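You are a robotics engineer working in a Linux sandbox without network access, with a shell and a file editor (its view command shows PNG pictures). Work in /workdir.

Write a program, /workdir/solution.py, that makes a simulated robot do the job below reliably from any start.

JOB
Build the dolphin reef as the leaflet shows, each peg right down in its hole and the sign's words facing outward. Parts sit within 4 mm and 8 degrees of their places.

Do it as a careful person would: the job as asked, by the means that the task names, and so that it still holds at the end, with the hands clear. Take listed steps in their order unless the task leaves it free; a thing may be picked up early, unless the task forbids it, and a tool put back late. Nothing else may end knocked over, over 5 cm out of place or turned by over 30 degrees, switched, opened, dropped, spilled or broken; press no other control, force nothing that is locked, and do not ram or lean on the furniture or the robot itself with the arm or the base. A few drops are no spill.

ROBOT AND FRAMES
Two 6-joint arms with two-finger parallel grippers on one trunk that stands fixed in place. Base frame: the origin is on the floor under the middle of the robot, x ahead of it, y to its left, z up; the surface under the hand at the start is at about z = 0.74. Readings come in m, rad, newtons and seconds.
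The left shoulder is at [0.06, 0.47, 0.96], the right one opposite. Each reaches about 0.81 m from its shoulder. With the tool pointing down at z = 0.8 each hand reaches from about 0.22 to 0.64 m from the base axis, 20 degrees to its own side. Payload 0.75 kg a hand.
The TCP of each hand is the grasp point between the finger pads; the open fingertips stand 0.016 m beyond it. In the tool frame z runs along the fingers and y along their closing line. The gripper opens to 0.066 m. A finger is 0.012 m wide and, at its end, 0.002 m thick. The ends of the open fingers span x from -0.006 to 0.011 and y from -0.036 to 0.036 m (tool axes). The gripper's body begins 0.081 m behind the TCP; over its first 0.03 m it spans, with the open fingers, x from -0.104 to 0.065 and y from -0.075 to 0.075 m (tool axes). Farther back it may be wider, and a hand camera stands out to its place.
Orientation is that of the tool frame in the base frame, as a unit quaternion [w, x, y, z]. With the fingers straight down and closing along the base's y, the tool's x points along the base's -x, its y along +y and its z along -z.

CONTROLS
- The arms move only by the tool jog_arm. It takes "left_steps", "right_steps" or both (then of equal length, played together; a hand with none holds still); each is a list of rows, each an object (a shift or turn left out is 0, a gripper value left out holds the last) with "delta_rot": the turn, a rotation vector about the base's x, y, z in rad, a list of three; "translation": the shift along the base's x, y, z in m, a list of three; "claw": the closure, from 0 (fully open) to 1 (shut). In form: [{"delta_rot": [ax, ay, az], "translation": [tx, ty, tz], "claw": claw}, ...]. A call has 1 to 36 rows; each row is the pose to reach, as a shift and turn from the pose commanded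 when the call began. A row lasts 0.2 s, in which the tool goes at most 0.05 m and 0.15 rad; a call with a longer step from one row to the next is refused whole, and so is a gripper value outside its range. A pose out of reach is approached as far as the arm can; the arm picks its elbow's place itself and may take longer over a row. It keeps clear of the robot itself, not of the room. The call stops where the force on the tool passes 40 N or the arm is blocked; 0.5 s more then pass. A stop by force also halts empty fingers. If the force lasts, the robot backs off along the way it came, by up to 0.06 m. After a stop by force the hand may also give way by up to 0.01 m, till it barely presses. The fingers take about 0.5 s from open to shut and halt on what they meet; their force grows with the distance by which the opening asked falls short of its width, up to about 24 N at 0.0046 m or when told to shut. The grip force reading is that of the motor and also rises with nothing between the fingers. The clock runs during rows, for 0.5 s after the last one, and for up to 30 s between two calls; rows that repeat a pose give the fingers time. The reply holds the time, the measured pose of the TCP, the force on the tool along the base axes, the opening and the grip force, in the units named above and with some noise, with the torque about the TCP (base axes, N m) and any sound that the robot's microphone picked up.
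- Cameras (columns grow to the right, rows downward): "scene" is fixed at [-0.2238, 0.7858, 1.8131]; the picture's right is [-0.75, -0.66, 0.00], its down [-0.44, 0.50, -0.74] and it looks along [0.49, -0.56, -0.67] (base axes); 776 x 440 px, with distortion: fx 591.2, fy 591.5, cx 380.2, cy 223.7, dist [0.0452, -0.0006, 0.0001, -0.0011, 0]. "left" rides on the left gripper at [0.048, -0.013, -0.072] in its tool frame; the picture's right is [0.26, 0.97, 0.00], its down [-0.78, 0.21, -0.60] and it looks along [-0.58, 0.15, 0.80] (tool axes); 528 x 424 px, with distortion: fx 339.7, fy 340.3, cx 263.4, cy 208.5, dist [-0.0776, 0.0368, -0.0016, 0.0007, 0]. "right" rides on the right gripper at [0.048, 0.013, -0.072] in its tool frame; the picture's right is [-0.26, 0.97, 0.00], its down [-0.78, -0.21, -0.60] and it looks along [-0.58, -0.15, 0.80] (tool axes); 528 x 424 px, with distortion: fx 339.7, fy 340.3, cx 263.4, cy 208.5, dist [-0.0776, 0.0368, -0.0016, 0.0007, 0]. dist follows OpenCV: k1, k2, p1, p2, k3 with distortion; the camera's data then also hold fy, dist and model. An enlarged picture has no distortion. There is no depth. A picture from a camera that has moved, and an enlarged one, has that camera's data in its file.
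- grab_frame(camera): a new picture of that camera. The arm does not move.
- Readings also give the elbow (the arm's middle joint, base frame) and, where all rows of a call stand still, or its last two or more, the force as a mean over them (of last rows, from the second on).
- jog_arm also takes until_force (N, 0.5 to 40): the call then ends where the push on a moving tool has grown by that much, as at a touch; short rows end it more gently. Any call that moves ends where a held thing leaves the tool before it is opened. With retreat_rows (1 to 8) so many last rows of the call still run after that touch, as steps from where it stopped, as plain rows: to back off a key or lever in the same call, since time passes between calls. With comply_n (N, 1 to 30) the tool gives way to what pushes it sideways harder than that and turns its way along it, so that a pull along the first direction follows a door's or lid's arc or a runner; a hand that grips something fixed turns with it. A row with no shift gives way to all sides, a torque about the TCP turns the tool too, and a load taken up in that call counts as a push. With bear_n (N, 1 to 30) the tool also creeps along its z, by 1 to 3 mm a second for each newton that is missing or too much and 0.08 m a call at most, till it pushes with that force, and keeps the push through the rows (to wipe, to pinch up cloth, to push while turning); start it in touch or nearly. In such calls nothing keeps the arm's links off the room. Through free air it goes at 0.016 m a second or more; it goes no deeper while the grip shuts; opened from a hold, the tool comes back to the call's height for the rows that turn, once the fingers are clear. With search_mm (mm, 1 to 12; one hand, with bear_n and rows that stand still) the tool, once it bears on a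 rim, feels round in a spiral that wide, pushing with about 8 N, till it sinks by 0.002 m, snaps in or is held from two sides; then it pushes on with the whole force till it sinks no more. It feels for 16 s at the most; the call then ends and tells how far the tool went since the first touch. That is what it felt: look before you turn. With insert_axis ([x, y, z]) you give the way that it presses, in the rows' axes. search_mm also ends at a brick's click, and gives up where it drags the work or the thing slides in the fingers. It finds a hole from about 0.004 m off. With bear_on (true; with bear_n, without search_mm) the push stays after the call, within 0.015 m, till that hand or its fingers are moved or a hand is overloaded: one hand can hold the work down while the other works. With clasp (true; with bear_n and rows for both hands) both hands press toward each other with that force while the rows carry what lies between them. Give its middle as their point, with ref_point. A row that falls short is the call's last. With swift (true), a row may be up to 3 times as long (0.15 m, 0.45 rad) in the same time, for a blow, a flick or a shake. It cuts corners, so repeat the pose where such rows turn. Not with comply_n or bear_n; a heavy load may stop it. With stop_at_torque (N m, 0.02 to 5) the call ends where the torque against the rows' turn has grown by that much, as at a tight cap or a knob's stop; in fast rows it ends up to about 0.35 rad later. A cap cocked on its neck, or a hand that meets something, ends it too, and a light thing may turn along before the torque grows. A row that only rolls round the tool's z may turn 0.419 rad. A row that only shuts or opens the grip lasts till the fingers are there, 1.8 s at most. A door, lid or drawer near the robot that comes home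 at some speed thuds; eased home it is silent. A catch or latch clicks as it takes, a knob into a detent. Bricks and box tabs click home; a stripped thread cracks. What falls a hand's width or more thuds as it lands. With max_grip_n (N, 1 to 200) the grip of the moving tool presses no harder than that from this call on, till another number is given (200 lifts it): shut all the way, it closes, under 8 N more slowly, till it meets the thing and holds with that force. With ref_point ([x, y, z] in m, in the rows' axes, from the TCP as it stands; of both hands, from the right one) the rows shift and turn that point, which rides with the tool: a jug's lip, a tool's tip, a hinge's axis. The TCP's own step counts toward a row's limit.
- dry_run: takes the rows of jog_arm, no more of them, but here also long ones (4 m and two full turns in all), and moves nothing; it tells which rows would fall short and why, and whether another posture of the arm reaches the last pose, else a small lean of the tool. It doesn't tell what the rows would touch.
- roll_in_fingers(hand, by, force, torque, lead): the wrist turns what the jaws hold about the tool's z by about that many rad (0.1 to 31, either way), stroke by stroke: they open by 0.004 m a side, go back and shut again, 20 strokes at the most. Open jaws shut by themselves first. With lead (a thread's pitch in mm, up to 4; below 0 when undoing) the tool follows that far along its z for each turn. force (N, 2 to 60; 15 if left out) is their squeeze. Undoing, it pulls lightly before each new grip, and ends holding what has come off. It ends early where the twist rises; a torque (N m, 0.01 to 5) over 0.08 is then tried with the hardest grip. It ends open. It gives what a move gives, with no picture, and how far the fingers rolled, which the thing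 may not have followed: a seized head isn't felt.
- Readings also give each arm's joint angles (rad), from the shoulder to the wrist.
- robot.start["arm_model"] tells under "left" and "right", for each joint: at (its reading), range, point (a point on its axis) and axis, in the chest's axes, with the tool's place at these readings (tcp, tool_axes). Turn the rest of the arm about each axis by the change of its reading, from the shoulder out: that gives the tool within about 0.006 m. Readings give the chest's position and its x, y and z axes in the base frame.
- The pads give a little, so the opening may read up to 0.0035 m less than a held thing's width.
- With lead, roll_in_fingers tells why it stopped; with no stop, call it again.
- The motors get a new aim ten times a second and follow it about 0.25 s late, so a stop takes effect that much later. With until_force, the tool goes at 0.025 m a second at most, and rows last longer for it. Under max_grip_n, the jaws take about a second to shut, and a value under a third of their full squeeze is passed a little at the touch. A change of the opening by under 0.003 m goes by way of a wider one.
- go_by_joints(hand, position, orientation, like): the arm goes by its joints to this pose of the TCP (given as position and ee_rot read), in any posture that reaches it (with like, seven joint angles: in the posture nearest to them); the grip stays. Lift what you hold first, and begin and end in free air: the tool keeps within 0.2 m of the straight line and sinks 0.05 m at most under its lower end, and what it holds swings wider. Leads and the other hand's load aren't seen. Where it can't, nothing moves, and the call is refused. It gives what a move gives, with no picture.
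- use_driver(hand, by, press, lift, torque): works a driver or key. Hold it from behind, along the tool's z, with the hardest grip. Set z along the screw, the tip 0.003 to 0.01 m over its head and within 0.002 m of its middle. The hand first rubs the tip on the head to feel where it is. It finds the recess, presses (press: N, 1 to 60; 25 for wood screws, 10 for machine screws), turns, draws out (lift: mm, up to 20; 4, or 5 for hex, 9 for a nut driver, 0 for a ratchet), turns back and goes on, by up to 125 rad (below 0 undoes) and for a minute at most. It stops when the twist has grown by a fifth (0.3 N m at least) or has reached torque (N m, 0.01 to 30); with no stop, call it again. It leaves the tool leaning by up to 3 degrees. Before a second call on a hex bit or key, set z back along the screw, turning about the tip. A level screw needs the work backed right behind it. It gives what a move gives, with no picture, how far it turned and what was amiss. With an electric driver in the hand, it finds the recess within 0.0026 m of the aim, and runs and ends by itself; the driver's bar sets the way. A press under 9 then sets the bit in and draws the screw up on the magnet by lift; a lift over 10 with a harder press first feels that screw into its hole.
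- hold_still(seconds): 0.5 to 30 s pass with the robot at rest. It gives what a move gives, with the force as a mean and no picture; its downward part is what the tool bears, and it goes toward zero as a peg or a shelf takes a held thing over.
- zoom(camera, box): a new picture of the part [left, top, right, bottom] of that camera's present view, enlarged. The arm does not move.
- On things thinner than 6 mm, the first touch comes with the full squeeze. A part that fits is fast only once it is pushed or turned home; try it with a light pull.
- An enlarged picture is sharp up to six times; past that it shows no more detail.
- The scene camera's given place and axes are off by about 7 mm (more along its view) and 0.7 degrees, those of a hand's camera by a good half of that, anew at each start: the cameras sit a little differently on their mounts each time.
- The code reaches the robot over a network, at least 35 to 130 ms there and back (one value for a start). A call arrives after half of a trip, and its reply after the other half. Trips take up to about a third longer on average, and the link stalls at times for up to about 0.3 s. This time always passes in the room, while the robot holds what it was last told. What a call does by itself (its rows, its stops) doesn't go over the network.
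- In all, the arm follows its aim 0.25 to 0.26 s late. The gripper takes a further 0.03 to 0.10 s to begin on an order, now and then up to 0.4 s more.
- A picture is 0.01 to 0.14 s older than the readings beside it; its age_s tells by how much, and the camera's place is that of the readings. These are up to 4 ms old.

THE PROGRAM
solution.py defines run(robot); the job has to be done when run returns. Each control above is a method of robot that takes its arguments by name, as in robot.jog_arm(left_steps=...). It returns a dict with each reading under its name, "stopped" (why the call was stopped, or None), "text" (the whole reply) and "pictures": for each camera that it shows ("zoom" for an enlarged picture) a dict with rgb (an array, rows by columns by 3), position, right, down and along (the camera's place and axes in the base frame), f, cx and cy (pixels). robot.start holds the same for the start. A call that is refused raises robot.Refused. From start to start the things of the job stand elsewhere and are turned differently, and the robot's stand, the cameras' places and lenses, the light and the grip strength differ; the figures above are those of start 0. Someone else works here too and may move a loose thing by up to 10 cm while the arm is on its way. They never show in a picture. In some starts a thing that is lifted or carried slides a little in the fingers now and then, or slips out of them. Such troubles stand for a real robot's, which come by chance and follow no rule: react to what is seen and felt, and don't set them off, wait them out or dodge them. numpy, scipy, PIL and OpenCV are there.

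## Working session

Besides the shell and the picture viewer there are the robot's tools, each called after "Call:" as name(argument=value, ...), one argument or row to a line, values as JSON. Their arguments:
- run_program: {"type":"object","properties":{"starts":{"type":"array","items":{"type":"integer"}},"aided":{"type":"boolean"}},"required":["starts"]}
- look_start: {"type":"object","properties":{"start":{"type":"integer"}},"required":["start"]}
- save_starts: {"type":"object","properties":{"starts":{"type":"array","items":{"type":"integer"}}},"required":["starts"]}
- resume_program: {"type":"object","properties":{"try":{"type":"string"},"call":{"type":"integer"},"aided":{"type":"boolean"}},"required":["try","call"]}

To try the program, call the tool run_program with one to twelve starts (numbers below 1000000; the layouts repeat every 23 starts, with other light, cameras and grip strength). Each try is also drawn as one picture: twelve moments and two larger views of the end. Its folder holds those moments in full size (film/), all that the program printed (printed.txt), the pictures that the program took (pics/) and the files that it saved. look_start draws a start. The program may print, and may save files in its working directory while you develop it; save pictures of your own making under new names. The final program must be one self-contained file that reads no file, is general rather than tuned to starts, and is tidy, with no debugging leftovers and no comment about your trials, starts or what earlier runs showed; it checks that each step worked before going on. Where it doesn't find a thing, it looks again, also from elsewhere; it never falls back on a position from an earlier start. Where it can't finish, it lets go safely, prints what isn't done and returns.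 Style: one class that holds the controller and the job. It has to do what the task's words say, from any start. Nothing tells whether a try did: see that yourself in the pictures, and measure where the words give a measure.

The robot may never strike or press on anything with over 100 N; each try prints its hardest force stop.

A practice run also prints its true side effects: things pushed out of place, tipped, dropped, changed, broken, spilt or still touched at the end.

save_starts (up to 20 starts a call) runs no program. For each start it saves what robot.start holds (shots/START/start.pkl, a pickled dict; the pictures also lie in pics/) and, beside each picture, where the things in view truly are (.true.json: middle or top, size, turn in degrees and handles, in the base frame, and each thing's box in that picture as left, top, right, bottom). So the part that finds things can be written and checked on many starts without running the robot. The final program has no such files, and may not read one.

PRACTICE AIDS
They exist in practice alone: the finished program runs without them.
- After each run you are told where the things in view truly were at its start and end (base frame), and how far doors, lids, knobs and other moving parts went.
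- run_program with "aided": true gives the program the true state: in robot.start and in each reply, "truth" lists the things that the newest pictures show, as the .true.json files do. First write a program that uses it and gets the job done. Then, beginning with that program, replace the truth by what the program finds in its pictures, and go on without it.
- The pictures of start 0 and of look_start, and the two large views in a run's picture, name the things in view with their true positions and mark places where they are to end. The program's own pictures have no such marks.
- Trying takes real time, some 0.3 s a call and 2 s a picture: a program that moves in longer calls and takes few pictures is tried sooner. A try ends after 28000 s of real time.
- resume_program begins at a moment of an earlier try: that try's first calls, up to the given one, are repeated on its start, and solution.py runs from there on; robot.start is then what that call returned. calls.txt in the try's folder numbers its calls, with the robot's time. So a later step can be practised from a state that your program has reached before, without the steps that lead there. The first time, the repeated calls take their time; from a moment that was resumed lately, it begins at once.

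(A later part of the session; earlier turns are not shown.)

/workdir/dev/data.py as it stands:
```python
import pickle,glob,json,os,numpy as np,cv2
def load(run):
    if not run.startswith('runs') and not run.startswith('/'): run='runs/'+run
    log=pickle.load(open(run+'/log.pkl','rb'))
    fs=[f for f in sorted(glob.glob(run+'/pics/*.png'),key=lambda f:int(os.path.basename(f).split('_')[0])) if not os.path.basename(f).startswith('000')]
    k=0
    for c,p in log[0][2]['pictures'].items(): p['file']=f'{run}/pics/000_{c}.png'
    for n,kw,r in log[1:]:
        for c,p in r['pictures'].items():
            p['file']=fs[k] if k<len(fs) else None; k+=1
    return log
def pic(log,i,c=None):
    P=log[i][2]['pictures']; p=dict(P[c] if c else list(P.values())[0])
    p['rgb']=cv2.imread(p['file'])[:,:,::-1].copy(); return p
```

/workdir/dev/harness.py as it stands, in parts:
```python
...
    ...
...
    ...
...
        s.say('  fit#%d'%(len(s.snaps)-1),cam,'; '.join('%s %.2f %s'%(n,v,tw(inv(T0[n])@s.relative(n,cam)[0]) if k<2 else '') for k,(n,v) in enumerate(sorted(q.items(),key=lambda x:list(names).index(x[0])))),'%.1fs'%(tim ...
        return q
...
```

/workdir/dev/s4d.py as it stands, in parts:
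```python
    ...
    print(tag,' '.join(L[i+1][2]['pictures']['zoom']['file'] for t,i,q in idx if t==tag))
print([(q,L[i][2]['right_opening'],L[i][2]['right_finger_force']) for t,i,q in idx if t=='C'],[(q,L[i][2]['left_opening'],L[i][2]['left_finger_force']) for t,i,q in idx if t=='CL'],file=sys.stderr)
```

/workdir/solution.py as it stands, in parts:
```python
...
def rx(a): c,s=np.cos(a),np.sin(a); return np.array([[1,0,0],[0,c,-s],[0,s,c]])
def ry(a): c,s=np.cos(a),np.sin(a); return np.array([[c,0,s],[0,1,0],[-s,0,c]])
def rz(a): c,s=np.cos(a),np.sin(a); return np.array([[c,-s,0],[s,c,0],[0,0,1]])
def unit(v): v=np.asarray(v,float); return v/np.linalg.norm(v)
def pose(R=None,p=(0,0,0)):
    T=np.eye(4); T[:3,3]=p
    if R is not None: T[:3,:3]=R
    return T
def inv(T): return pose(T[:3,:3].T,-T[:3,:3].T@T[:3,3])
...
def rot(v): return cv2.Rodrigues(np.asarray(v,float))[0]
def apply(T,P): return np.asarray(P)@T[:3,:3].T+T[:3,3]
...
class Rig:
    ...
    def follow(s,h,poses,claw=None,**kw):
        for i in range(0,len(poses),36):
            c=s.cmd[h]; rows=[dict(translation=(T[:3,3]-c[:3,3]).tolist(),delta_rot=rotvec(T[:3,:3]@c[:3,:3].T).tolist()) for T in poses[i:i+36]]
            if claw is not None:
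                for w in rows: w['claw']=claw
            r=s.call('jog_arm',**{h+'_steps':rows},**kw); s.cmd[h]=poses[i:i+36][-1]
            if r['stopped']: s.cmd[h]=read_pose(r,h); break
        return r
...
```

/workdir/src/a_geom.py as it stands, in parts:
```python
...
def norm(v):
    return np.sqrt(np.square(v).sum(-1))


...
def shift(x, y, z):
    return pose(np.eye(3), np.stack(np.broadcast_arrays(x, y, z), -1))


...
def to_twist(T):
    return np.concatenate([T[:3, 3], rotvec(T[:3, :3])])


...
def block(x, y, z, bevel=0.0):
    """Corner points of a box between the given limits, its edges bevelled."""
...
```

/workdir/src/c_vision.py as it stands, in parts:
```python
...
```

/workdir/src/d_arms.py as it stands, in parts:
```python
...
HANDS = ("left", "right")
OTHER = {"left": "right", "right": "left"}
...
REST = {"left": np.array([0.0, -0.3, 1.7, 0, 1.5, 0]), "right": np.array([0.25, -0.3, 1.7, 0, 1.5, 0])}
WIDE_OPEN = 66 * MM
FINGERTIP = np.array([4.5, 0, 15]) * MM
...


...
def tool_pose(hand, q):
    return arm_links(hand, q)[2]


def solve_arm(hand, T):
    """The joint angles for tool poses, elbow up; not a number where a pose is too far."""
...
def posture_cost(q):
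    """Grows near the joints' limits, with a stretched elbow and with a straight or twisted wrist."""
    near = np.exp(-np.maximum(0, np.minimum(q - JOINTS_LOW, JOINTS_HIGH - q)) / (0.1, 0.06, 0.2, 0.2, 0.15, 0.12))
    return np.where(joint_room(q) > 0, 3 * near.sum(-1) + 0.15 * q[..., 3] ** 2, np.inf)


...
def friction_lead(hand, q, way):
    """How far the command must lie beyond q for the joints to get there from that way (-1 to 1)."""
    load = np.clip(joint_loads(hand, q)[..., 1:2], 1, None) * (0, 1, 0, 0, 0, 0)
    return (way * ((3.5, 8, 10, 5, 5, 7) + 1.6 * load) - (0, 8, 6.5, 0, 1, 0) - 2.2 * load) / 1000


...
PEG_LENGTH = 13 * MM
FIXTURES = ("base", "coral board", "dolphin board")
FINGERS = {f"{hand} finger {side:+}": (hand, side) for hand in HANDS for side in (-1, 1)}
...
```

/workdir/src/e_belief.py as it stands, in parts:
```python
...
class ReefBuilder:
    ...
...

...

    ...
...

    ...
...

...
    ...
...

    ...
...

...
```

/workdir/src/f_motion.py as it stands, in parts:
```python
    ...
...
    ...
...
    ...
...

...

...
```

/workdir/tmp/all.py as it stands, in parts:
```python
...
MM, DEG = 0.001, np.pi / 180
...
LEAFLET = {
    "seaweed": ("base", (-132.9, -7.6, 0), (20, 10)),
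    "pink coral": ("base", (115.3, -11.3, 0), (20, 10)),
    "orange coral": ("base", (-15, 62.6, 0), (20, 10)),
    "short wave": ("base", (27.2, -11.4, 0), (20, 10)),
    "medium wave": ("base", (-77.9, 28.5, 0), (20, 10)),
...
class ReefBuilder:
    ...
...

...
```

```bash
            self.cov[BEND_SLOTS[hand], BEND_SLOTS[hand]] = np.diag(np.square(np.r_[offsets, sags] / 1000))
        self.read(robot.start)

    # ------------------------------------------------------------ where things are

    def put(self, name, parent, local, mm, degrees):
        """Sets a node anew, with that much doubt."""
        self.local[name], self.parent[name] = local, parent
        self.cov[SLOTS[name]] = self.cov[:, SLOTS[name]] = 0
        self.loosen(name, mm, degrees)

    def loosen(self, name, mm, degrees, axes=np.eye(4)):
        """Adds doubt to a node, along and about the axes of a frame given in the node's own."""
        spread = adjoint(axes) * np.r_[np.ones(3) * mm * MM, np.ones(3) * degrees * DEG]
        self.cov[SLOTS[name], SLOTS[name]] += spread @ spread.T

    def place(self, name):
        """The node's pose in the robot's base frame."""
        if name is None:
            return np.eye(4)
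        if name in HANDS:
            return self.true_pose(name, self.joints[name])
        return self.place(self.parent[name]) @ self.local[name]

    def sensitivity(self, name):
        """How the filter's states move the node, as a twist in its own frame."""
        if name is None:
            return np.zeros((6, STATES))
        J = self.sensitivity(self.parent[name])
        if name in HANDS:
            J = adjoint(inv(self.place(name)) @ self.place(self.parent[name])) @ J
            places, axes, T = arm_links(name, self.joints[name] + self.bending(name, self.joints[name]))
            twists = adjoint(inv(T)) @ np.hstack([np.cross(places, axes), axes]).T
            J[:, BEND_SLOTS[name]] = np.hstack([twists, twists * joint_loads(name, self.joints[name])])
        else:
            J = adjoint(inv(self.local[name])) @ J
        J[:, SLOTS[name]] += np.eye(6)
        return J

    def relative(self, name, frame):
        """The node's pose in another's frame, and how the states move it there."""
        T = inv(self.place(frame)) @ self.place(name)
        return T, self.sensitivity(name) - adjoint(inv(T)) @ self.sensitivity(frame)

    def doubt(self, name, frame):
        """The standard error of the node's position in another's frame, along the worst direction."""
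        J = self.relative(name, frame)[1][:3]
        return np.sqrt(np.linalg.eigvalsh(J @ self.cov @ J.T)[-1])

    def attach(self, name, parent):
        """From now on the node moves with this parent."""
        change = np.eye(STATES)
        self.local[name], change[SLOTS[name]] = self.relative(name, parent)
        self.parent[name], self.cov = parent, change @ self.cov @ change.T

    def belief(self):
        return dict(self.local), dict(self.parent), dict(self.bends), self.cov.copy()

    def believe(self, belief, change=None):
        """Returns to a belief, with its states changed by so much."""
        self.local, self.parent, self.bends, self.cov = (part.copy() for part in belief)
        if change is not None:
            self.local = {name: T @ from_twist(change[SLOTS[name]]) for name, T in self.local.items()}
            self.bends = {hand: bends + change[BEND_SLOTS[hand]] for hand, bends in self.bends.items()}

    def bending(self, hand, q):
        """How far the joints truly are from their readings."""
        return self.bends[hand][:6] + self.bends[hand][6:] * joint_loads(hand, q)

    def true_pose(self, hand, q):
        footing = self.local[f"{hand} arm"] @ shift(*-SHOULDERS[hand])
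        return footing @ tool_pose(hand, q + self.bending(hand, q)) @ self.local[hand]

    def joints_for(self, hand, T):
        """The joint readings at which the tool truly has this pose."""
        footing = self.local[f"{hand} arm"] @ shift(*-SHOULDERS[hand])
        q = solve_arm(hand, inv(footing) @ T @ inv(self.local[hand]))
        return q - self.bending(hand, q - self.bends[hand][:6])

    def read(self, reply):
        """Takes in a reply's readings; what was learnt about a hand's momentary error fades as it moves."""
        for hand in HANDS:
            q = solve_arm(hand, read_pose(reply, hand))
            rough = np.delete(reply[f"{hand}_joint angles"], 2)
            q = q if np.abs(q - rough).max() < 0.05 else rough
            keep, slot = np.exp(-norm(q - self.joints.get(hand, q)) / 1.5), SLOTS[hand]
            self.local[hand] = from_twist(keep * to_twist(self.local[hand]))
            self.cov[slot] *= keep
            self.cov[:, slot] *= keep
            self.loosen(hand, *np.sqrt(1 - keep ** 2) * np.array([0.6, 0.2]))
            self.joints[hand], self.opening[hand] = q, max(reply[f"{hand}_opening"], 0)
        for finger, (hand, side) in FINGERS.items():
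            self.put(finger, hand, shift(0, side * self.opening[hand] / 2, 0), (0, 0.2, 0), 0)

    def things(self):
        return [name for name in SHAPES if name in self.local]

    def held(self, hand):
        return next((part for part in LEAFLET if self.parent.get(part) == hand), None)

    def middle(self, name):
        return apply(self.place(name), self.solids[name].centre)

    def zone_places(self):
        frames = {name: None if name == "stand" else "base" for name in self.zones}
        return {name: self.place(frame) for name, frame in frames.items() if frame is None or frame in self.local}

    def balls(self, hand, q=None, opening=None):
        """Balls that cover a hand and its arm, as they are or at other joint readings."""
        q = self.joints[hand] if q is None else q
        front = gripper_balls(hand, self.true_pose(hand, q), self.opening[hand] if opening is None else opening)
        rear = arm_balls(hand, q)
        return np.concatenate([front[0], rear[0]], -2), np.concatenate([front[1], rear[1]])

    # ------------------------------------------------------------ seeing

    def look(self, camera, at=None, size=None):
        """A picture about so high around a point, or the camera's whole view."""
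        lens = self.robot.start["pictures"][camera]
        node = camera if camera == "scene" else f"{camera} camera"
        whole = np.array(lens["rgb"].shape[1::-1])
        middle = half = whole / 2
        if at is not None:
            seen = apply(inv(self.place(node)), at)
            scale = lens["f"] / max(seen[2], 0.02)
            half = half * np.clip(scale * size / whole[1], 1 / 6, 1)
            middle = np.clip((lens["cx"], lens["cy"]) + scale * seen[:2], half, whole - half)
        reply = self.robot.zoom(camera=camera, box=np.r_[middle - half, middle + half].round().astype(int).tolist())
        if camera in HANDS:
            self.loosen(camera, 0.15, 0.07)
        return make_view(node, reply["pictures"]["zoom"], self.whites[camera])

    def screens(self, camera):
        """All that can hide something from a camera: solids with their poses, and the arms' balls."""
        solids = {name: (self.solids[name], self.place(name)) for name in self.things() + list(FINGERS)}
        solids.update({name: (self.zones[name], T) for name, T in self.zone_places().items() if name in OPAQUE})
        centres, radii = map(np.concatenate, zip(*(self.balls(h) for h in HANDS if camera != f"{h} camera")))
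        return solids, centres[radii > 13 * MM], radii[radii > 13 * MM]

    def trace(self, view, name, screens, spacing=5):
        """The points of a node's outline that the view should show, or None."""
        solid, camera = self.solids[name], self.place(view.camera)
        T = inv(camera) @ screens[0][name][1]
        centre = apply(T, solid.centre)
        depth = max(centre[2], 0.06)
        if centre[2] < -solid.radius or name not in FINGERS and np.any(
                np.abs(project(view, centre) - view.size / 2) > view.size / 2 + 1.5 * view.f * solid.radius / depth):
            return None
        pitch = max(spacing * depth / view.f, 0.8 * MM) * (2 if name in FIXTURES else 1)
        points, normals, edges = outline(solid, inv(T)[:3, 3], pitch)
        pixels, directions, gradients = pixel_gradients(view, T, points, normals)
        shown = np.all((pixels > 4) & (pixels < view.size - 5), 1) & (apply(T, points)[:, 2] > 0.03)
        shown &= solid.paint[edges] != ""
        shown[shown] = in_sight(screens, camera[:3, 3], apply(camera @ T, points[shown]), name)
        if shown.sum() < 10:
            return None
        return SimpleNamespace(
            view=view, name=name, pose=T, lift=self.relative(name, view.camera)[1], share=shown.mean(),
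            points=points[shown], normals=normals[shown], pixels=pixels[shown], directions=directions[shown],
            gradients=gradients[shown], paints=solid.paint[edges[shown]], pixel_size=depth / view.f)

    def traces(self, views, names, spacing=5):
        screens = {camera: self.screens(camera) for camera in {view.camera for view in views}}
        traces = (self.trace(view, name, screens[view.camera], spacing) for view in views for name in names)
        return [trace for trace in traces if trace]

    def fit(self, views, names, least=0.35):
        """Matches the nodes' outlines to the views; gives how well each fits, and keeps a good fit."""
        traces = self.traces(views, names, 9)
        if not traces:
            return {}
        prior, results = self.belief(), []
        changes, step = rough_matches([t for t in traces if t.view is traces[0].view], self.cov, self.random)
        for change in changes:
            results.append((*self.refine(views, names, prior, change, step), self.belief()))
            if results[-1][0] > 0.6:
                break
        overall, qualities, belief = max(results, key=lambda result: result[0])
        self.believe(belief if overall >= least else prior)
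        return qualities if overall >= least else {name: min(q, overall) for name, q in qualities.items()}

    def refine(self, views, names, prior, change, step):
        """An iterated Kalman update from edges, from coarse to fine."""
        for step in [s for s in (6, 4, 3, 2) if s <= step and (s == step or s % 2 == 0)] + [1] * (1 + (step > 1)):
            self.believe(prior, change)
            traces = self.traces(views, names, 5 if step == 1 else 7)
            if not traces:
                return 0, {}
            change, cov, sureness = edge_update(traces, self.cov, change, step)
        self.believe(prior, change)
        self.cov = cov
        qualities = {name: np.concatenate([s for s, t in zip(sureness, traces) if t.name == name]).mean()
                     for name in {trace.name for trace in traces}}
        return np.concatenate(sureness).mean(), qualities
E
cat >> src/c_vision.py <<'E'


def camera_pose(picture):
    u, _, v = np.linalg.svd(np.column_stack([picture["right"], picture["down"], picture["along"]]))
    return pose(u @ v, picture["position"])


def in_sight(screens, eye, points, skip=None):
    """Which points can be seen from the eye past the solids and balls."""
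    solids, centres, radii = screens
    rays, lengths = unit(points - eye), norm(points - eye)
    along = rays @ (centres - eye).T
    hidden = (np.square(centres - eye).sum(1) - along ** 2 < radii ** 2) & (along > 0) & (along < lengths[:, None])
    clear = ~hidden.any(1)
    for name, (solid, T) in solids.items():
        if name != skip and np.any(norm(np.cross(rays[clear], apply(T, solid.centre) - eye)) < solid.radius):
            grow = -0.6 * MM if solid.radius > 0.12 else 0.6 * MM
            clear[clear] = ray_depths(solid, apply(inv(T), eye), rays[clear] @ T[:3, :3], grow) > lengths[clear]
    return clear


def rough_matches(traces, cov, random):
    """Changes of the states that bring outlines near their edges in one view, and the step to go on with."""
    view, pixels = traces[0].view, np.vstack([t.pixels for t in traces])
    J = np.vstack([t.gradients @ t.lift for t in traces])
    doubt = np.sqrt(((J @ cov) * J).sum(1).mean())
    if doubt < 4:
        return [np.zeros(len(cov))], 1 if doubt < 1 else 2 if doubt < 2.5 else 3
    values, vectors = np.linalg.eigh(cov)
    changes = random.normal(size=(80, len(cov))) * np.sqrt(np.abs(values)) @ vectors.T
    changes *= np.linspace(0, 1.5, len(changes))[:, None] ** 0.5
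    step = int(np.clip(norm(pixels.std(0)) / 22, 2, 4))
    count = int(min(4 * doubt / step + 2, 50))
    offsets = np.stack(np.meshgrid(*[np.arange(-count, count + 1) * step] * 2), -1)
    paints, found = np.concatenate([t.paints for t in traces]), []
    for change in changes:
        moved = [pixel_gradients(view, t.pose @ from_twist(t.lift @ change), t.points, t.normals) for t in traces]
        places, directions = np.vstack([m[0] for m in moved]), np.vstack([m[1] for m in moved])
        back = (pixels - places).mean(0)
        if any(norm(places + back - other[3]).mean() < 0.6 * step for other in found):
            continue
        scores = shift_scores(view, places + back, directions, paints, step, count)
        scores -= 0.005 * np.square(offsets / doubt).sum(-1)
        best = back + offsets.reshape(-1, 2)[scores.argmax()]
        found.append((scores.max(), change, directions @ best, places + back))
    found.sort(key=lambda match: -match[0])
    gain = np.linalg.solve(50 * np.eye(len(cov)) + cov @ J.T @ J, cov @ J.T)
    return [change + gain @ miss for _, change, miss, _ in found[:3]], step


def edge_update(traces, cov, change, step):
    """One round of the Kalman update: the new change of the states, their covariance, and each point's sureness."""
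    lift = np.vstack([t.lift for t in traces])
    spread = lift @ cov @ lift.T + np.diag(np.tile(np.repeat([0.08 * MM, 0.05 * DEG], 3) ** 2, len(traces)))
    edges = [find_edges(t.view, t.pixels, t.directions, t.paints, step) for t in traces]
    anchor = twists = (lift @ change).reshape(-1, 6)
    for width in (4, 3, 2.5, 2, 1.5, 1.5):
        blocks, pulls, sureness = [], [], []
        for trace, (offsets, strength), twist, start in zip(traces, edges, twists, anchor):
            miss, sure = match_edges(offsets, strength, trace.gradients @ (twist - start), width * step)
            rough = np.where(trace.paints == "base", 0.5, 0.12) * MM / trace.pixel_size
            weights = sure ** 2 / (4 * (0.25 * step ** 2 + rough ** 2))
            blocks.append(trace.gradients.T @ (trace.gradients * weights[:, None]))
            pulls.append(trace.gradients.T @ (weights * miss) + blocks[-1] @ twist)
            sureness.append(sure)
        information = block_diag(*blocks)
        blend = np.linalg.inv(np.eye(len(spread)) + information @ spread)
        pull = blend @ np.concatenate(pulls)
        twists = (spread @ pull).reshape(-1, 6)
    shrink = cov @ lift.T @ blend @ information @ lift @ cov
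    return cov @ lift.T @ pull, cov - (shrink + shrink.T) / 2, sureness
E
cat > src/f_motion.py <<'E'

    # ------------------------------------------------------------ moving

    def free_room(self, points, radii, ignore=()):
        """How far sets of balls stay from the table, the things and the room that is kept out of."""
        gaps = points[..., 2] - TABLE
        for name, T in self.zone_places().items():
            planes = self.zones[name].planes[0] @ inv(T)
            gaps = np.minimum(gaps, (points @ planes[:, :3].T + planes[:, 3]).max(-1))
        for name in self.things():
            if name not in ignore:
                solid, local = self.solids[name], apply(inv(self.place(name)), points)
                near = norm(local - np.clip(local, solid.verts.min(0), solid.verts.max(0))) < radii + 0.03
                gaps[near] = np.minimum(gaps[near], distances(self.fields[name], local[near]))
        return np.minimum((gaps - radii).min(-1), 0.03)

    def clearance(self, hand, q, opening=None, ignore=(), alone=False):
        """How far an arm and its load stay from everything at joint readings q; alone leaves out the other arm."""
        part, (points, radii) = self.held(hand), self.balls(hand, q, opening)
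        if part and part not in ignore:
            load = apply(self.true_pose(hand, q) @ self.local[part], self.corners[part])
            points, radii = np.concatenate([points, load], -2), np.r_[radii, np.full(load.shape[-2], MM)]
        gaps = self.free_room(points, radii, (part, *ignore))
        return gaps if alone else np.minimum(gaps, ball_gaps(points, radii, *self.balls(OTHER[hand])))

    def route(self, hand, goal):
        """Postures through which an arm gets to the goal with room to spare."""
        ends = np.array([self.joints[hand], goal])
        poses, tight = self.true_pose(hand, ends), self.clearance(hand, ends)
        detours = [shift(-back, 0, up) @ poses @ shift(0, 0, -out)
                   for back, up, out in ((0, 0.04, 0), (0, 0, 0.06), (0.03, 0.1, 0), (0.1, 0.16, 0))]
        posts = np.vstack([ends, REST[hand], *(self.joints_for(hand, T) for T in detours)])
        for scatter in (0, 0.15, 0.35):
            pairs = posts[self.random.integers(len(posts), size=(2, 40 if scatter else 0))]
            posts = np.vstack([posts, pairs.mean(0) + scatter * self.random.normal(size=pairs[0].shape)])
            posts = np.vstack([ends, posts[2:][joint_room(posts[2:]) > 0]])
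            posts = np.vstack([ends, posts[2:][self.clearance(hand, posts[2:]) > 8 * MM]])
            lengths = norm((posts[:, None] - posts) * (3, 3, 2, 1, 1, 0.5)) + 0.2
            checked = set()
            while len(checked) < 250:
                before = dijkstra(lengths, indices=1, return_predecessors=True)[1]
                if before[0] < 0:
                    break
                stops = [0]
                while stops[-1] != 1:
                    stops.append(before[stops[-1]])
                for a, b in set(zip(stops, stops[1:])) - checked:
                    checked.add((a, b))
                    path = np.linspace(posts[a], posts[b], int(lengths[a, b] * 14) + 3)
                    away = norm(tool_pose(hand, path)[:, None, :3, 3] - tool_pose(hand, ends)[:, :3, 3])
                    if np.any(self.clearance(hand, path) < np.minimum(0.018, (tight + 0.12 * away).min(1) - 3 * MM)):
                        lengths[a, b] = lengths[b, a] = 0
                        break
                else:
                    return posts[stops[1:]]
        raise Trouble(f"the {hand} arm has no free way")

    def send(self, hand, aims, opening=None):
        """Commands the tool through poses, one a row; gives the reason if the arm was stopped."""
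        aims = list(aims)
        while aims:
            start, rows = self.aim[hand], []
            while aims and len(rows) < 36 and (not rows or norm(np.array(rows[-1]["delta_rot"])) < 1.5):
                self.aim[hand] = T = aims.pop(0)
                rows.append({"translation": (T - start)[:3, 3].tolist(),
                             "delta_rot": rotvec(T[:3, :3] @ start[:3, :3].T).tolist()})
                if opening is not None:
                    rows[-1]["claw"] = float(np.clip(1 - opening / WIDE_OPEN, 0, 1))
            reply = self.robot.jog_arm(**{f"{hand}_steps": rows})
            self.read(reply)
            if reply["stopped"]:
                self.aim[hand] = read_pose(reply, hand)
                return reply["stopped"]
        return None

    def follow(self, hand, path, rest=2):
        """Leads the joints through a path of readings, ahead of their friction."""
        path = np.vstack([self.joints[hand], path])
        if np.any(joint_room(path[1:]) < min(joint_room(path[0]), 0) - 0.06):
            raise Trouble(f"the {hand} arm cannot reach that far")
        ways = np.clip(np.diff(path, axis=0) * min(len(path) - 1, 4) / 0.0015, -1, 1)
        trims = self.trims[hand][0] + self.trims[hand][1] * ways
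        aims = [self.aim[hand]]
        for q, way, trim in zip(path[1:], ways, trims):
            aims += pose_steps(aims[-1], tool_pose(hand, q + friction_lead(hand, q, way) + trim), 0.048, 0.13)
        stopped = self.send(hand, aims[1:] + aims[-1:] * rest)
        if stopped:
            raise Trouble(f"the {hand} arm was stopped: {stopped}")

    def travel(self, hand, goal):
        """Takes an arm through free air to a posture, and learns from where it comes to rest."""
        path = [self.joints[hand]]
        for post in self.route(hand, goal):
            poses = tool_pose(hand, np.linspace(path[-1], post, 9))
            strides = np.array([to_twist(T) for T in inv(poses[:-1]) @ poses[1:]])
            rows = int(8 * max(norm(strides[:, :3]).max() / 0.026, norm(strides[:, 3:]).max() / 0.085)) + 2
            path += list(path[-1] + (post - path[-1]) * ease(rows)[:, None])
        self.follow(hand, path[1:])
        way = np.sign(path[-1] - path[-rows - 1]) * (np.abs(path[-1] - path[-rows - 1]) > 0.05)
        self.trims[hand] += 0.15 * np.clip(goal - self.joints[hand], -0.015, 0.015) * np.array([np.abs(way), way])

    def glide(self, hand, goal, stride=0.012):
        """Moves the tool along a straight line to a true pose."""
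        line = np.array(pose_steps(self.place(hand), goal, stride, 0.06))
        self.follow(hand, self.joints_for(hand, line))

    def set_opening(self, hand, opening):
        self.send(hand, [self.aim[hand]] * 3, opening)

    def take_up_command(self, hand):
        """Commands the arm's present pose outright, so that the next rows start from a known one."""
        T = tool_pose(hand, self.joints[hand] + friction_lead(hand, self.joints[hand], 0))
        quaternion = np.roll(Rotation.from_matrix(T[:3, :3]).as_quat(), 1)
        self.read(self.robot.go_by_joints(hand=hand, position=T[:3, 3].tolist(), orientation=quaternion.tolist(),
                                          like=np.insert(self.joints[hand], 2, 0).tolist()))
        self.aim[hand] = T
E
python3 - <<'E'
s=open('/workdir/src/a_geom.py').read()
s=s.replace('from scipy.ndimage import map_coordinates\n','from scipy.linalg import block_diag\nfrom scipy.ndimage import map_coordinates\nfrom scipy.sparse.csgraph import dijkstra\n')
s=s.replace('''    return Rotation.from_rotvec(vector).as_matrix()''','''    return cv2.Rodrigues(np.array(vector, float))[0]''')
s=s.replace('''

# ---------------------------------------------------------------- solids
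''','''

def pose_steps(start, goal, stride, swing):
    """Evenly spaced poses after the start up to the goal, at most so far and so much turned apart."""
    way, spin = (goal - start)[:3, 3], rotvec(goal[:3, :3] @ start[:3, :3].T)
    count = int(max(norm(way) / stride, norm(spin) / swing)) + 1
    return [pose(rot(s * spin) @ start[:3, :3], start[:3, 3] + s * way) for s in np.arange(1, count + 1) / count]


def ease(count):
    """Shares of a way for so many rows, with a soft start and end."""
    shares = np.arange(1, count + 1) / count
    return shares ** 2 * (3 - 2 * shares)


# ---------------------------------------------------------------- solids
''')
open('/workdir/src/a_geom.py','w').write(s)
s=open('/workdir/src/d_arms.py').read()
s=s.replace('''def arm_links(hand, q):''','''def read_pose(reply, hand):
    return pose(Rotation.from_quat(np.roll(reply[f"{hand}_ee_rot"], -1)).as_matrix(), reply[f"{hand}_position"])


def arm_links(hand, q):''')
s=s.replace('''

# ---------------------------------------------------------------- grips
''','''

def ball_gaps(centres, radii, others, other_radii):
    """The least gap between sets of balls and one other set."""
    squares = np.square(centres).sum(-1)[..., None] + np.square(others).sum(-1) - 2 * centres @ others.T
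    return (np.sqrt(np.abs(squares)) - radii[:, None] - other_radii).min((-1, -2))


# ---------------------------------------------------------------- grips
''')
s+='OPAQUE = ("leaflet", "parcel", "stand")\n'
open('/workdir/src/d_arms.py','w').write(s)
E
cat > dev/harness.py <<'E'


import pickle,time,copy,os,traceback
np.set_printoptions(precision=1,suppress=True,linewidth=200)
TN={'green seaweed':'seaweed','pegged turtle':'turtle','title sign':'sign','large leaping dolphin':'large dolphin','medium leaping dolphin':'medium dolphin','small leaping dolphin':'small dolphin','reef base':'base'}
def tname(t): return ('coral board' if t['centre'][1]>0 else 'dolphin board') if t['name']=='drying board' else TN.get(t['name'],t['name'])
def tw(T): x=to_twist(T); return np.r_[x[:3]/MM,x[3:]/DEG]
class Tap:
    def __init__(s,robot):
        s.robot=robot; s.start=robot.start; s.Refused=robot.Refused; s.log=[]; s.truth={}; s.note('start',{},robot.start)
    def note(s,name,kw,r):
        o={k:v for k,v in r.items() if k!='pictures'}; o['pictures']={c:{k:v for k,v in p.items() if k!='rgb'} for c,p in r.get('pictures',{}).items()}
        s.log.append((name,kw,o))
        if 'left_position' in r: s.last=r
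        for t in r.get('truth',[]): s.truth[tname(t)]=t
    def __getattr__(s,name):
        def f(**kw):
            r=getattr(s.robot,name)(**kw); s.note(name,kw,r); return r
        return f
def overlay(b,view,names=None,scale=1):
    im=cv2.resize(np.clip(view.image[:,:,::-1],0,255).astype(np.uint8),None,fx=scale,fy=scale,interpolation=cv2.INTER_CUBIC)
    for t in b.traces([view],names or b.things()+list(FINGERS),3/scale):
        u=np.round((t.pixels+.5)*scale-.5).astype(int); im[u[:,1],u[:,0]]=(0,0,255) if t.name=='seaweed' else (0,255,0)
    return im
KEEP=('local','parent','bends','cov','joints','opening','aim','trims')
class Dev(ReefBuilder):
    def __init__(s,robot):
        s.t0=time.time(); s.out=open('dev.txt','w'); s.snaps=[]; super().__init__(Tap(robot))
    def say(s,*a,loud=False):
        t='[%d %.0fs] '%(len(s.robot.log)-1,s.robot.last['time_s'])+' '.join('%.2f'%x if isinstance(x,(float,np.floating)) else str(x) for x in a); s.out.write(t+'\n'); s.out.flush()
        if loud: print(t)
    def state(s): return copy.deepcopy({k:getattr(s,k) for k in KEEP})
    def look(s,*a,**k):
        v=super().look(*a,**k); v.call=len(s.robot.log)-1; return v
    def fit(s,views,names,*a,**k):
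        st=s.state(); cam=views[0].camera; T0={n:s.relative(n,cam)[0] for n in names}; t=time.process_time(); q=super().fit(views,names,*a,**k)
        s.snaps.append(dict(calls=[v.call for v in views],names=list(names),before=st,after={k:v for k,v in s.state().items() if k!='cov'},q=q))
        s.say('  fit#%d'%(len(s.snaps)-1),cam,'; '.join('%s %.2f %s'%(n,v,tw(inv(T0[n])@s.relative(n,cam)[0]) if k<2 else '') for k,(n,v) in enumerate(sorted(q.items(),key=lambda x:list(names).index(x[0])))),'%.1fs'%(time.process_time()-t))
        return q
    def from_truth(s):
        T=s.robot.truth
        for n in SHAPES:
            if n in T and T[n]['tilt']==0 and n not in s.local:
                P=pose(rz(T[n]['yaw']*DEG),T[n]['centre'])@shift(*-s.solids[n].centre); P[2,3]={'base':.782,'coral board':.76,'dolphin board':.76}.get(n,.76+DRYING[n][1][2]*MM if n in DRYING else .753)
                s.put(n,None,P,(1,1,0.05),(0.02,0.02,0.7))
    def close(s):
        pickle.dump(s.robot.log,open('log.pkl','wb')); pickle.dump(s.snaps,open('snaps.pkl','wb')); print('real %.0f s, cpu %.0f s'%(time.time()-s.t0,time.process_time()))
def run(robot):
    b=Dev(robot)
    try: main(b)
    finally: b.close()
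E
cat > dev/off.py <<'E'
import sys,glob; sys.path.insert(0,'/workdir/dev')
from data import load,pic
for f in sorted(glob.glob('/workdir/src/*.py')): pass
SRC=''.join(open(f).read() for f in sorted(glob.glob('/workdir/src/*.py')))+open('/workdir/dev/harness.py').read()
open('/workdir/tmp/all.py','w').write(SRC); exec(compile(SRC,'/workdir/tmp/all.py','exec'))
_df=distance_field
def distance_field(solid):
    import hashlib; f='/workdir/tmp/df_%s.pkl'%hashlib.md5(solid.verts.tobytes()).hexdigest()[:10]
    if not os.path.exists(f): pickle.dump(_df(solid),open(f,'wb'))
    return pickle.load(open(f,'rb'))
class Run:
    def __init__(s,name):
        s.dir=glob.glob('/workdir/runs/'+name)[-1]; s.L=load(s.dir); st=dict(s.L[0][2]); st['pictures']={c:pic(s.L,0,c) for c in st['pictures']}
        s.b=ReefBuilder(SimpleNamespace(start=st))
        if os.path.exists(s.dir+'/snaps.pkl'): s.snaps=pickle.load(open(s.dir+'/snaps.pkl','rb'))
    def view(s,i):
        c=s.L[i][1]['camera']; return make_view(c if c=='scene' else c+' camera',pic(s.L,i),s.b.whites[c])
    def at(s,k,when='after'):
        s.b.__dict__.update(copy.deepcopy(s.snaps[k]['before'])); s.b.__dict__.update(copy.deepcopy(s.snaps[k][when])); return [s.view(i) for i in s.snaps[k]['calls']]
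def sheet(ims,cols=3,out='/workdir/tmp/m.png',scale=1):
    h=max(i.shape[0] for i in ims); w=max(i.shape[1] for i in ims); cols=min(cols,len(ims)); S=np.zeros((-(-len(ims)//cols)*h,cols*w,3),np.uint8)
    for k,i in enumerate(ims): S[k//cols*h:][:i.shape[0],k%cols*w:k%cols*w+i.shape[1]]=i
    cv2.imwrite(out,cv2.resize(S,None,fx=scale,fy=scale,interpolation=cv2.INTER_AREA))
def label(im,t): cv2.putText(im,t,(4,16),0,0.55,(0,0,255),2); return im
E
cat > dev/sh.py <<'E'
from off import *
R=Run(sys.argv[1]); ims=[]
for a in sys.argv[2:]:
    if a[0]=='c': v=R.view(int(a[1:])); ims.append(label(np.clip(v.image[:,:,::-1],0,255).astype(np.uint8),a)); continue
    for v in R.at(int(a.strip('b')),'before' if 'b' in a else 'after'): ims.append(label(overlay(R.b,v,scale=int(os.environ.get('Z',1))),a))
sheet(ims,int(os.environ.get('C',3)))
E
cat > tmp/t.py <<'E'
from off import *
t=time.time(); R=Run('008_start3'); b=R.b; print(time.time()-t)
for p,g in b.grips.items(): print(p,len(g.poses),np.unique(((g.openings-g.widths)*1000).round(),return_counts=True))
E
cat > py <<'E'
#!/bin/bash
cd /workdir; OMP_NUM_THREADS=1 PYTHONPATH=$PYTHONPATH:/workdir/dev python3 "$@"
E
chmod +x py; ./py tmp/t.py; ./py tmp/t.py | head -1
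```

```text
3.3610832691192627
seaweed 415 (array([20.]), array([415]))
pink coral 288 (array([16., 20.]), array([ 72, 216]))
orange coral 384 (array([ 5., 20.]), array([ 96, 288]))
short wave 288 (array([20.]), array([288]))
medium wave 472 (array([ 5., 12., 20.]), array([  3,   5, 464]))
tall wave 522 (array([ 5., 12., 20.]), array([  8,  12, 502]))
sign 360 (array([20.]), array([360]))
turtle 183 (array([ 5., 12., 20.]), array([ 29,  28, 126]))
small dolphin 138 (array([20.]), array([138]))
medium dolphin 144 (array([ 5., 12., 20.]), array([  1,   1, 142]))
large dolphin 148 (array([ 5., 12., 20.]), array([ 11,   1, 136]))
2.6723570823669434
```

```bash
cd /workdir && cat > src/g_plan.py <<'E'

    # ------------------------------------------------------------ planning

    def seat(self, part):
        """The pose in which a part is right down in its hole; a plant may stand either way round."""
        on, at, _ = LEAFLET[part]
        T = self.place(on) @ shift(*np.array(at) * MM)
        backwards = part in PLANTS and part in self.local and self.place(part)[:3, 0] @ T[:3, 0] < 0
        return T @ pose(rz(np.pi * backwards))

    def grip_costs(self, hand, part, T, grips):
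        """How awkward each grip is for taking or leaving the part at a pose; infinite where it cannot be done."""
        tools = T @ grips.poses
        q = self.joints_for(hand, np.array([tools, shift(0, 0, 0.03) @ tools, tools @ shift(0, 0, -0.02),
                                            tools @ shift(0, 0, -0.06)]))
        costs = np.where(np.abs(q - q[0]).max((0, 2)) < 0.9, posture_cost(q).max(0), np.inf)
        able = np.isfinite(costs)
        if able.any():
            gaps = self.clearance(hand, q[:, able], grips.openings[able], (part,), alone=True).min(0)
            costs[able] += np.where(gaps > 2 * MM, 5 * np.exp(-gaps / (4 * MM)), np.inf)
        return costs

    def viewpoint(self, hand, points, skip=None, distance=0.2, dislike=lambda sight: 0):
        """A posture in which the hand's camera sees the points, or None; dislike rates the lines of sight."""
        grid = np.meshgrid(np.arange(0, 360, 15) * DEG, np.array([12, 22, 35, 50, 70]) * DEG,
                           distance * np.array([1, 1.4, 2]), np.arange(0, 360, 20) * DEG, indexing="ij")
        bearing, dip, far, roll = (values.reshape(-1, 18) for values in grid)
        R = rz(bearing) @ ry(np.pi / 2 + dip) @ rz(roll)
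        eyes = points.mean(0) - far[..., None] * R[..., 2]
        q = self.joints_for(hand, pose(R @ rx(-0.33), eyes) @ inv(self.local[f"{hand} camera"]))
        costs = 0.5 * posture_cost(q) + 0.1 * np.nan_to_num(norm(q - self.joints[hand])) + 4 * far + dislike(R[..., 2])
        screens, best = self.screens(f"{hand} camera"), (np.inf, None)
        for k in np.argsort(costs.min(1)):
            if costs[k].min() >= best[0]:
                break
            hidden = 1 - in_sight(screens, eyes[k, 0], points, skip).mean()
            able = costs[k] + 5 * hidden < best[0]
            if hidden < 0.6 and able.any():
                able[able] = self.clearance(hand, q[k, able]) > 0.025
                if able.any():
                    best = costs[k, able].min() + 5 * hidden, q[k, able][costs[k, able].argmin()]
        return best[1]
E
sed -i 's/^FIXTURES = /PLANTS = ("seaweed", "pink coral", "orange coral")\nFIXTURES = /' src/d_arms.py
cat > dev/e5.py <<'E'
def fingers(h): return [f for f in FINGERS if FINGERS[f][0]==h]
def see(b,h,at=None,size=None,part=None,fing=False):
    v=b.look(h,at,size)
    if fing: b.fit([v],fingers(h))
    b.fit([v],[n for n in b.things() if n!=part and b.parent[n] not in HANDS])
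    if part: return b.fit([v],[part]).get(part,0)
def calib(b):
    for h in HANDS: b.take_up_command(h)
    b.from_truth()
    for h in HANDS: b.travel(h,REST[h])
    vs=[b.look('scene',b.middle(n),0.3) for n in FIXTURES if n in b.local]; b.from_truth(); b.fit(vs[:1],['base']); b.fit(vs,b.things())
    for h in HANDS:
        for k,n in enumerate(('base',FIXTURES[1+(h=='right')])):
            b.travel(h,b.viewpoint(h,b.middle(n)[None]+[0,0,0.03],n,0.3,lambda s:3*abs(s[...,2]+0.75))); see(b,h,fing=True); b.from_truth()
        b.travel(h,REST[h])
def err(b,h,T): return tw(inv(pose(np.eye(3),T[:3,3]))@b.place(h)@inv(pose(T[:3,:3])))
def pick(b,h,part,k):
    g=b.grips[part]; G=g.poses[k]; b.travel(OTHER[h],REST[OTHER[h]])
    b.travel(h,b.joints_for(h,b.place(part)@G@shift(0,0,-0.07))); b.say('pre',err(b,h,b.place(part)@G@shift(0,0,-0.07)))
    see(b,h,part=part,fing=True); b.set_opening(h,g.openings[k]); T=b.place(part)@G
    b.glide(h,T@shift(0,0,-0.04)); b.say('mid',err(b,h,T@shift(0,0,-0.04))); b.glide(h,T,0.008); b.say('at',err(b,h,T))
    for i in range(3):
        if norm(err(b,h,T)[:3])<1.5: break
        b.glide(h,T); b.say('fix',err(b,h,T))
    see(b,h,part=part); b.set_opening(h,0); b.say(part,'closed',b.opening[h]*1000,g.widths[k]*1000,b.robot.last[h+'_finger_force'],loud=True)
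    b.attach(part,h); b.glide(h,shift(0,0,0.03)@b.place(h),0.005); b.loosen(part,2,4,G@shift(*FINGERTIP)); see(b,h,part=part,fing=True)
def off(b,part,S): return tw(inv(S@shift(0,0,-PEG_LENGTH))@b.place(part)@shift(0,0,-PEG_LENGTH))
def hover(b,h,part,k,seat):
    G=b.grips[part].poses[k]; o=OTHER[h]; tool=lambda z:seat()@shift(0,0,z)@inv(b.local[part])
    b.travel(h,b.joints_for(h,tool(0.035))); own=unit((seat()-b.place(h+' camera'))[:3,3]*[1,1,0])
    q=b.viewpoint(o,apply(seat(),block((-.015,.015),(-.008,.008),(.002,.04))),part,0.2,lambda s:2*abs(s@own)+3*abs(s[...,2]+0.45))
    b.travel(o,q); see(b,o)
    for z in (0.035,0.017):
        if z<0.03: b.glide(h,tool(z),0.006)
        see(b,o,apply(seat(),[0,0,0.03]),0.13,part); see(b,h,part=part); b.say('hover',off(b,part,seat()),'in hand',tw(inv(G@shift(*FINGERTIP))@inv(b.local[part])@shift(*FINGERTIP)),loud=z<0.03)
    return tool
def peck(b,h,part,seat,tool):
    for n in range(8):
        for i in range(5):
            b.glide(h,tool(0.015),0.004); e=off(b,part,seat()); b.say(' align',e)
            if norm(e[:2])<0.6: break
        b.glide(h,tool(0.007),0.002); e2=off(b,part,seat()); b.say(' peck',n,i,e[:3],'->',e2,b.robot.last[h+'_force'],loud=True)
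        if e2[2]<10.5: return True
def main(b):
    calib(b)
    for part in ('seaweed','short wave','sign','turtle','small dolphin'):
        g=b.grips[part]; best=(np.inf,)
        for h in HANDS:
            for flip in (0,1)[:1+(part in PLANTS)]:
                S=b.seat(part)@pose(rz(np.pi*flip)); c=b.grip_costs(h,part,b.place(part),g)+b.grip_costs(h,part,S,g)+g.costs+g.poses[:,2,0]
                if c.min()<best[0]: best=(c.min(),h,c.argmin(),inv(b.place(LEAFLET[part][0]))@S)
        if best[0]==np.inf: b.say(part,'no direct plan',loud=True); continue
        c,h,k,loc=best; seat=lambda:b.place(LEAFLET[part][0])@loc; b.say(part,h,c,g.poses[k][:3,2],apply(g.poses[k],FINGERTIP)*1000,loud=True)
        pick(b,h,part,k); tool=hover(b,h,part,k,seat); G=g.poses[k]
        def check(t):
            b.loosen(part,0.5,2,G@shift(*FINGERTIP)); b.loosen(h,1,0.3); L=b.local[part]; see(b,h,part=part); see(b,OTHER[h],apply(seat(),[0,0,0.03]),0.13,part)
            b.say(t,off(b,part,seat()),'slip',tw(inv(shift(*FINGERTIP))@b.local[part]@inv(L)@shift(*FINGERTIP)),loud=True)
        ok=peck(b,h,part,seat,tool); check('after peck')
        b.glide(h,tool(-0.004),0.002); b.say('down',off(b,part,seat()),loud=True); check('after down')
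        b.follow(h,[b.joints[h]]); b.attach(part,LEAFLET[part][0]); b.set_opening(h,g.openings[k]); b.glide(h,b.place(h)@shift(0,0,-0.07)); b.set_opening(h,WIDE_OPEN)
        b.loosen(part,(0.3,0.3,1),1); see(b,h,part=part); see(b,OTHER[h],apply(seat(),[0,0,0.03]),0.13,part); b.say('end',off(b,part,seat()),loud=True)
E
cat > mk <<'E'
#!/bin/bash
cd /workdir; if [ -z "$1" ]; then cat src/*.py > solution.py; else cat src/[a-y]*.py dev/harness.py $(for a in "$@"; do echo dev/$a.py; done) > solution.py; fi; python3 -m py_compile solution.py; wc -l solution.py
E
chmod +x mk; ./mk e5
cat > dev/fake.py <<'E'
from off import *
import json
def truths(s):
    T={}
    for f in glob.glob(f'/workdir/shots/{s}/pics/*.true.json')+glob.glob(f'/workdir/shots/{s}/*.true.json'):
        d=json.load(open(f)); d=d if isinstance(d,list) else d.get('things',d)
        for t in d: T[tname(t)]=t
    return T
class Fake:
    class Refused(Exception): pass
    def __init__(s,n):
        s.start=pickle.load(open(f'/workdir/shots/{n}/start.pkl','rb')); s.start['truth']=list(truths(n).values())
        s.T={h:read_pose(s.start,h) for h in HANDS}; s.o={h:.066 for h in HANDS}; s.q={h:solve_arm(h,s.T[h]) for h in HANDS}; s.t=0
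    def to(s,h,T):
        a=solve_arm(h,T); assert np.isfinite(a).all()
        s.q[h]=np.clip(s.q[h],a-friction_lead(h,a,np.ones(6)),a-friction_lead(h,a,-np.ones(6))); s.T[h]=T
    def reply(s):
        r=dict(stopped=None,text='',pictures={},time_s=s.t)
        for h in HANDS:
            T=tool_pose(h,s.q[h]); r.update({h+'_position':T[:3,3],h+'_ee_rot':np.roll(Rotation.from_matrix(T[:3,:3]).as_quat(),1),h+'_opening':s.o[h],h+'_joint angles':np.insert(s.q[h],2,0),h+'_force':[0,0,0],h+'_finger_force':0})
        return r
    def jog_arm(s,**k):
        for h in HANDS:
            T0=s.T[h]
            for w in k.get(h+'_steps',[]):
                T=pose(rot(w['delta_rot'])@T0[:3,:3],T0[:3,3]+w['translation']); d=to_twist(inv(s.T[h])@T); assert norm(d[:3])<.05 and norm(d[3:])<.15
                s.to(h,T); s.t+=.2
                if 'claw' in w: s.o[h]=.066*(1-w['claw'])
        s.t+=.5; return s.reply()
    def go_by_joints(s,hand,position,orientation,like): s.to(hand,pose(Rotation.from_quat(np.roll(orientation,-1)).as_matrix(),position)); return s.reply()
    def zoom(s,camera,box): return dict(pictures={'zoom':s.start['pictures'][camera]})
E
cat > tmp/t.py <<'E'
from fake import *
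exec(open('dev/e5.py').read()); os.chdir('tmp')
b=Dev(Fake(12)); b.fit=lambda *a,**k:{}
b.put('dolphin board',None,pose(rz(-83*DEG),[.617,-.419,.76]),1,1)
t=time.time(); main(b); print(time.time()-t)
E
./py tmp/t.py 2>&1 | tail -42
```

```text
1293 solution.py
[17 31s] seaweed left 0.72 [ 0.8  0.  -0.6] [ 0.  0. 20.]
[25 44s] seaweed closed 0.00 12.00 0
[37 69s] hover [ 0.1 -0.  17.1  0.  -0.  -0. ] in hand [-0. -0. -0.  0.  0. -0.]
[39 72s]  peck 0 0 [ 0.1 -0.  15. ] -> [ 0.  -0.2  6.8 -0.   0.  -0. ] [0, 0, 0]
[41 72s] after peck [ 0.  -0.2  6.8 -0.   0.  -0. ] slip [-0.  0. -0.  0.  0.  0.]
[42 74s] down [ 0.1 -0.1 -4.  -0.   0.  -0. ]
[44 74s] after down [ 0.1 -0.1 -4.  -0.   0.  -0. ] slip [-0.  0. -0.  0.  0.  0.]
[50 80s] end [ 0.1 -0.1 -4.  -0.   0.  -0. ]
[50 80s] short wave no direct plan
[50 80s] sign right 0.36 [-0.3  0.  -0.9] [ 0.  0. 14.]
[59 99s] sign closed 0.00 8.00 0
[70 116s] hover [-0.  0. 17.  0.  0. -0.] in hand [-0. -0. -0.  0.  0. -0.]
[72 119s]  peck 0 0 [ 0.   0.3 15.2] -> [-0.  0.  7.  0.  0. -0.] [0, 0, 0]
[74 119s] after peck [-0.  0.  7.  0.  0. -0.] slip [ 0. -0. -0.  0.  0.  0.]
[75 121s] down [-0.  0. -4.  0.  0. -0.]
[77 121s] after down [-0.  0. -4.  0.  0. -0.] slip [ 0. -0. -0.  0.  0.  0.]
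[83 126s] end [-0.  0. -4.  0.  0. -0.]
[83 126s] turtle right 2.59 [-0.6  0.  -0.8] [-4.1  0.  11.4]
[93 149s] turtle closed 0.00 36.00 0
[104 172s] hover [-0.  0. 17.  0.  0. -0.] in hand [ 0.  0.  0. -0.  0. -0.]
[106 175s]  peck 0 0 [-0.1  0.1 15.2] -> [-0.1  0.2  7.2  0.   0.  -0. ] [0, 0, 0]
[108 175s] after peck [-0.1  0.2  7.2  0.   0.  -0. ] slip [-0. -0.  0.  0.  0.  0.]
[109 177s] down [-0.2  0.3 -3.6  0.   0.  -0. ]
[111 177s] after down [-0.2  0.3 -3.6  0.   0.  -0. ] slip [-0. -0.  0.  0.  0.  0.]
[117 182s] end [-0.2  0.3 -3.6  0.   0.  -0. ]
[117 182s] small dolphin no direct plan
3.5672619342803955
```

```bash
cd /workdir && python3 - <<'E'
s=open('dev/harness.py').read()
s=s.replace('''    def close(s):''','''        for p,(n,at) in DRYING.items():
            if n not in s.local and p in s.local: s.put(n,None,s.place(p)@shift(*-np.array(at)*MM),(1.5,1.5,0.05),(0.02,0.02,0.7))
    def close(s):''')
open('dev/harness.py','w').write(s)
E
./mk e5
```

```text
1295 solution.py
```

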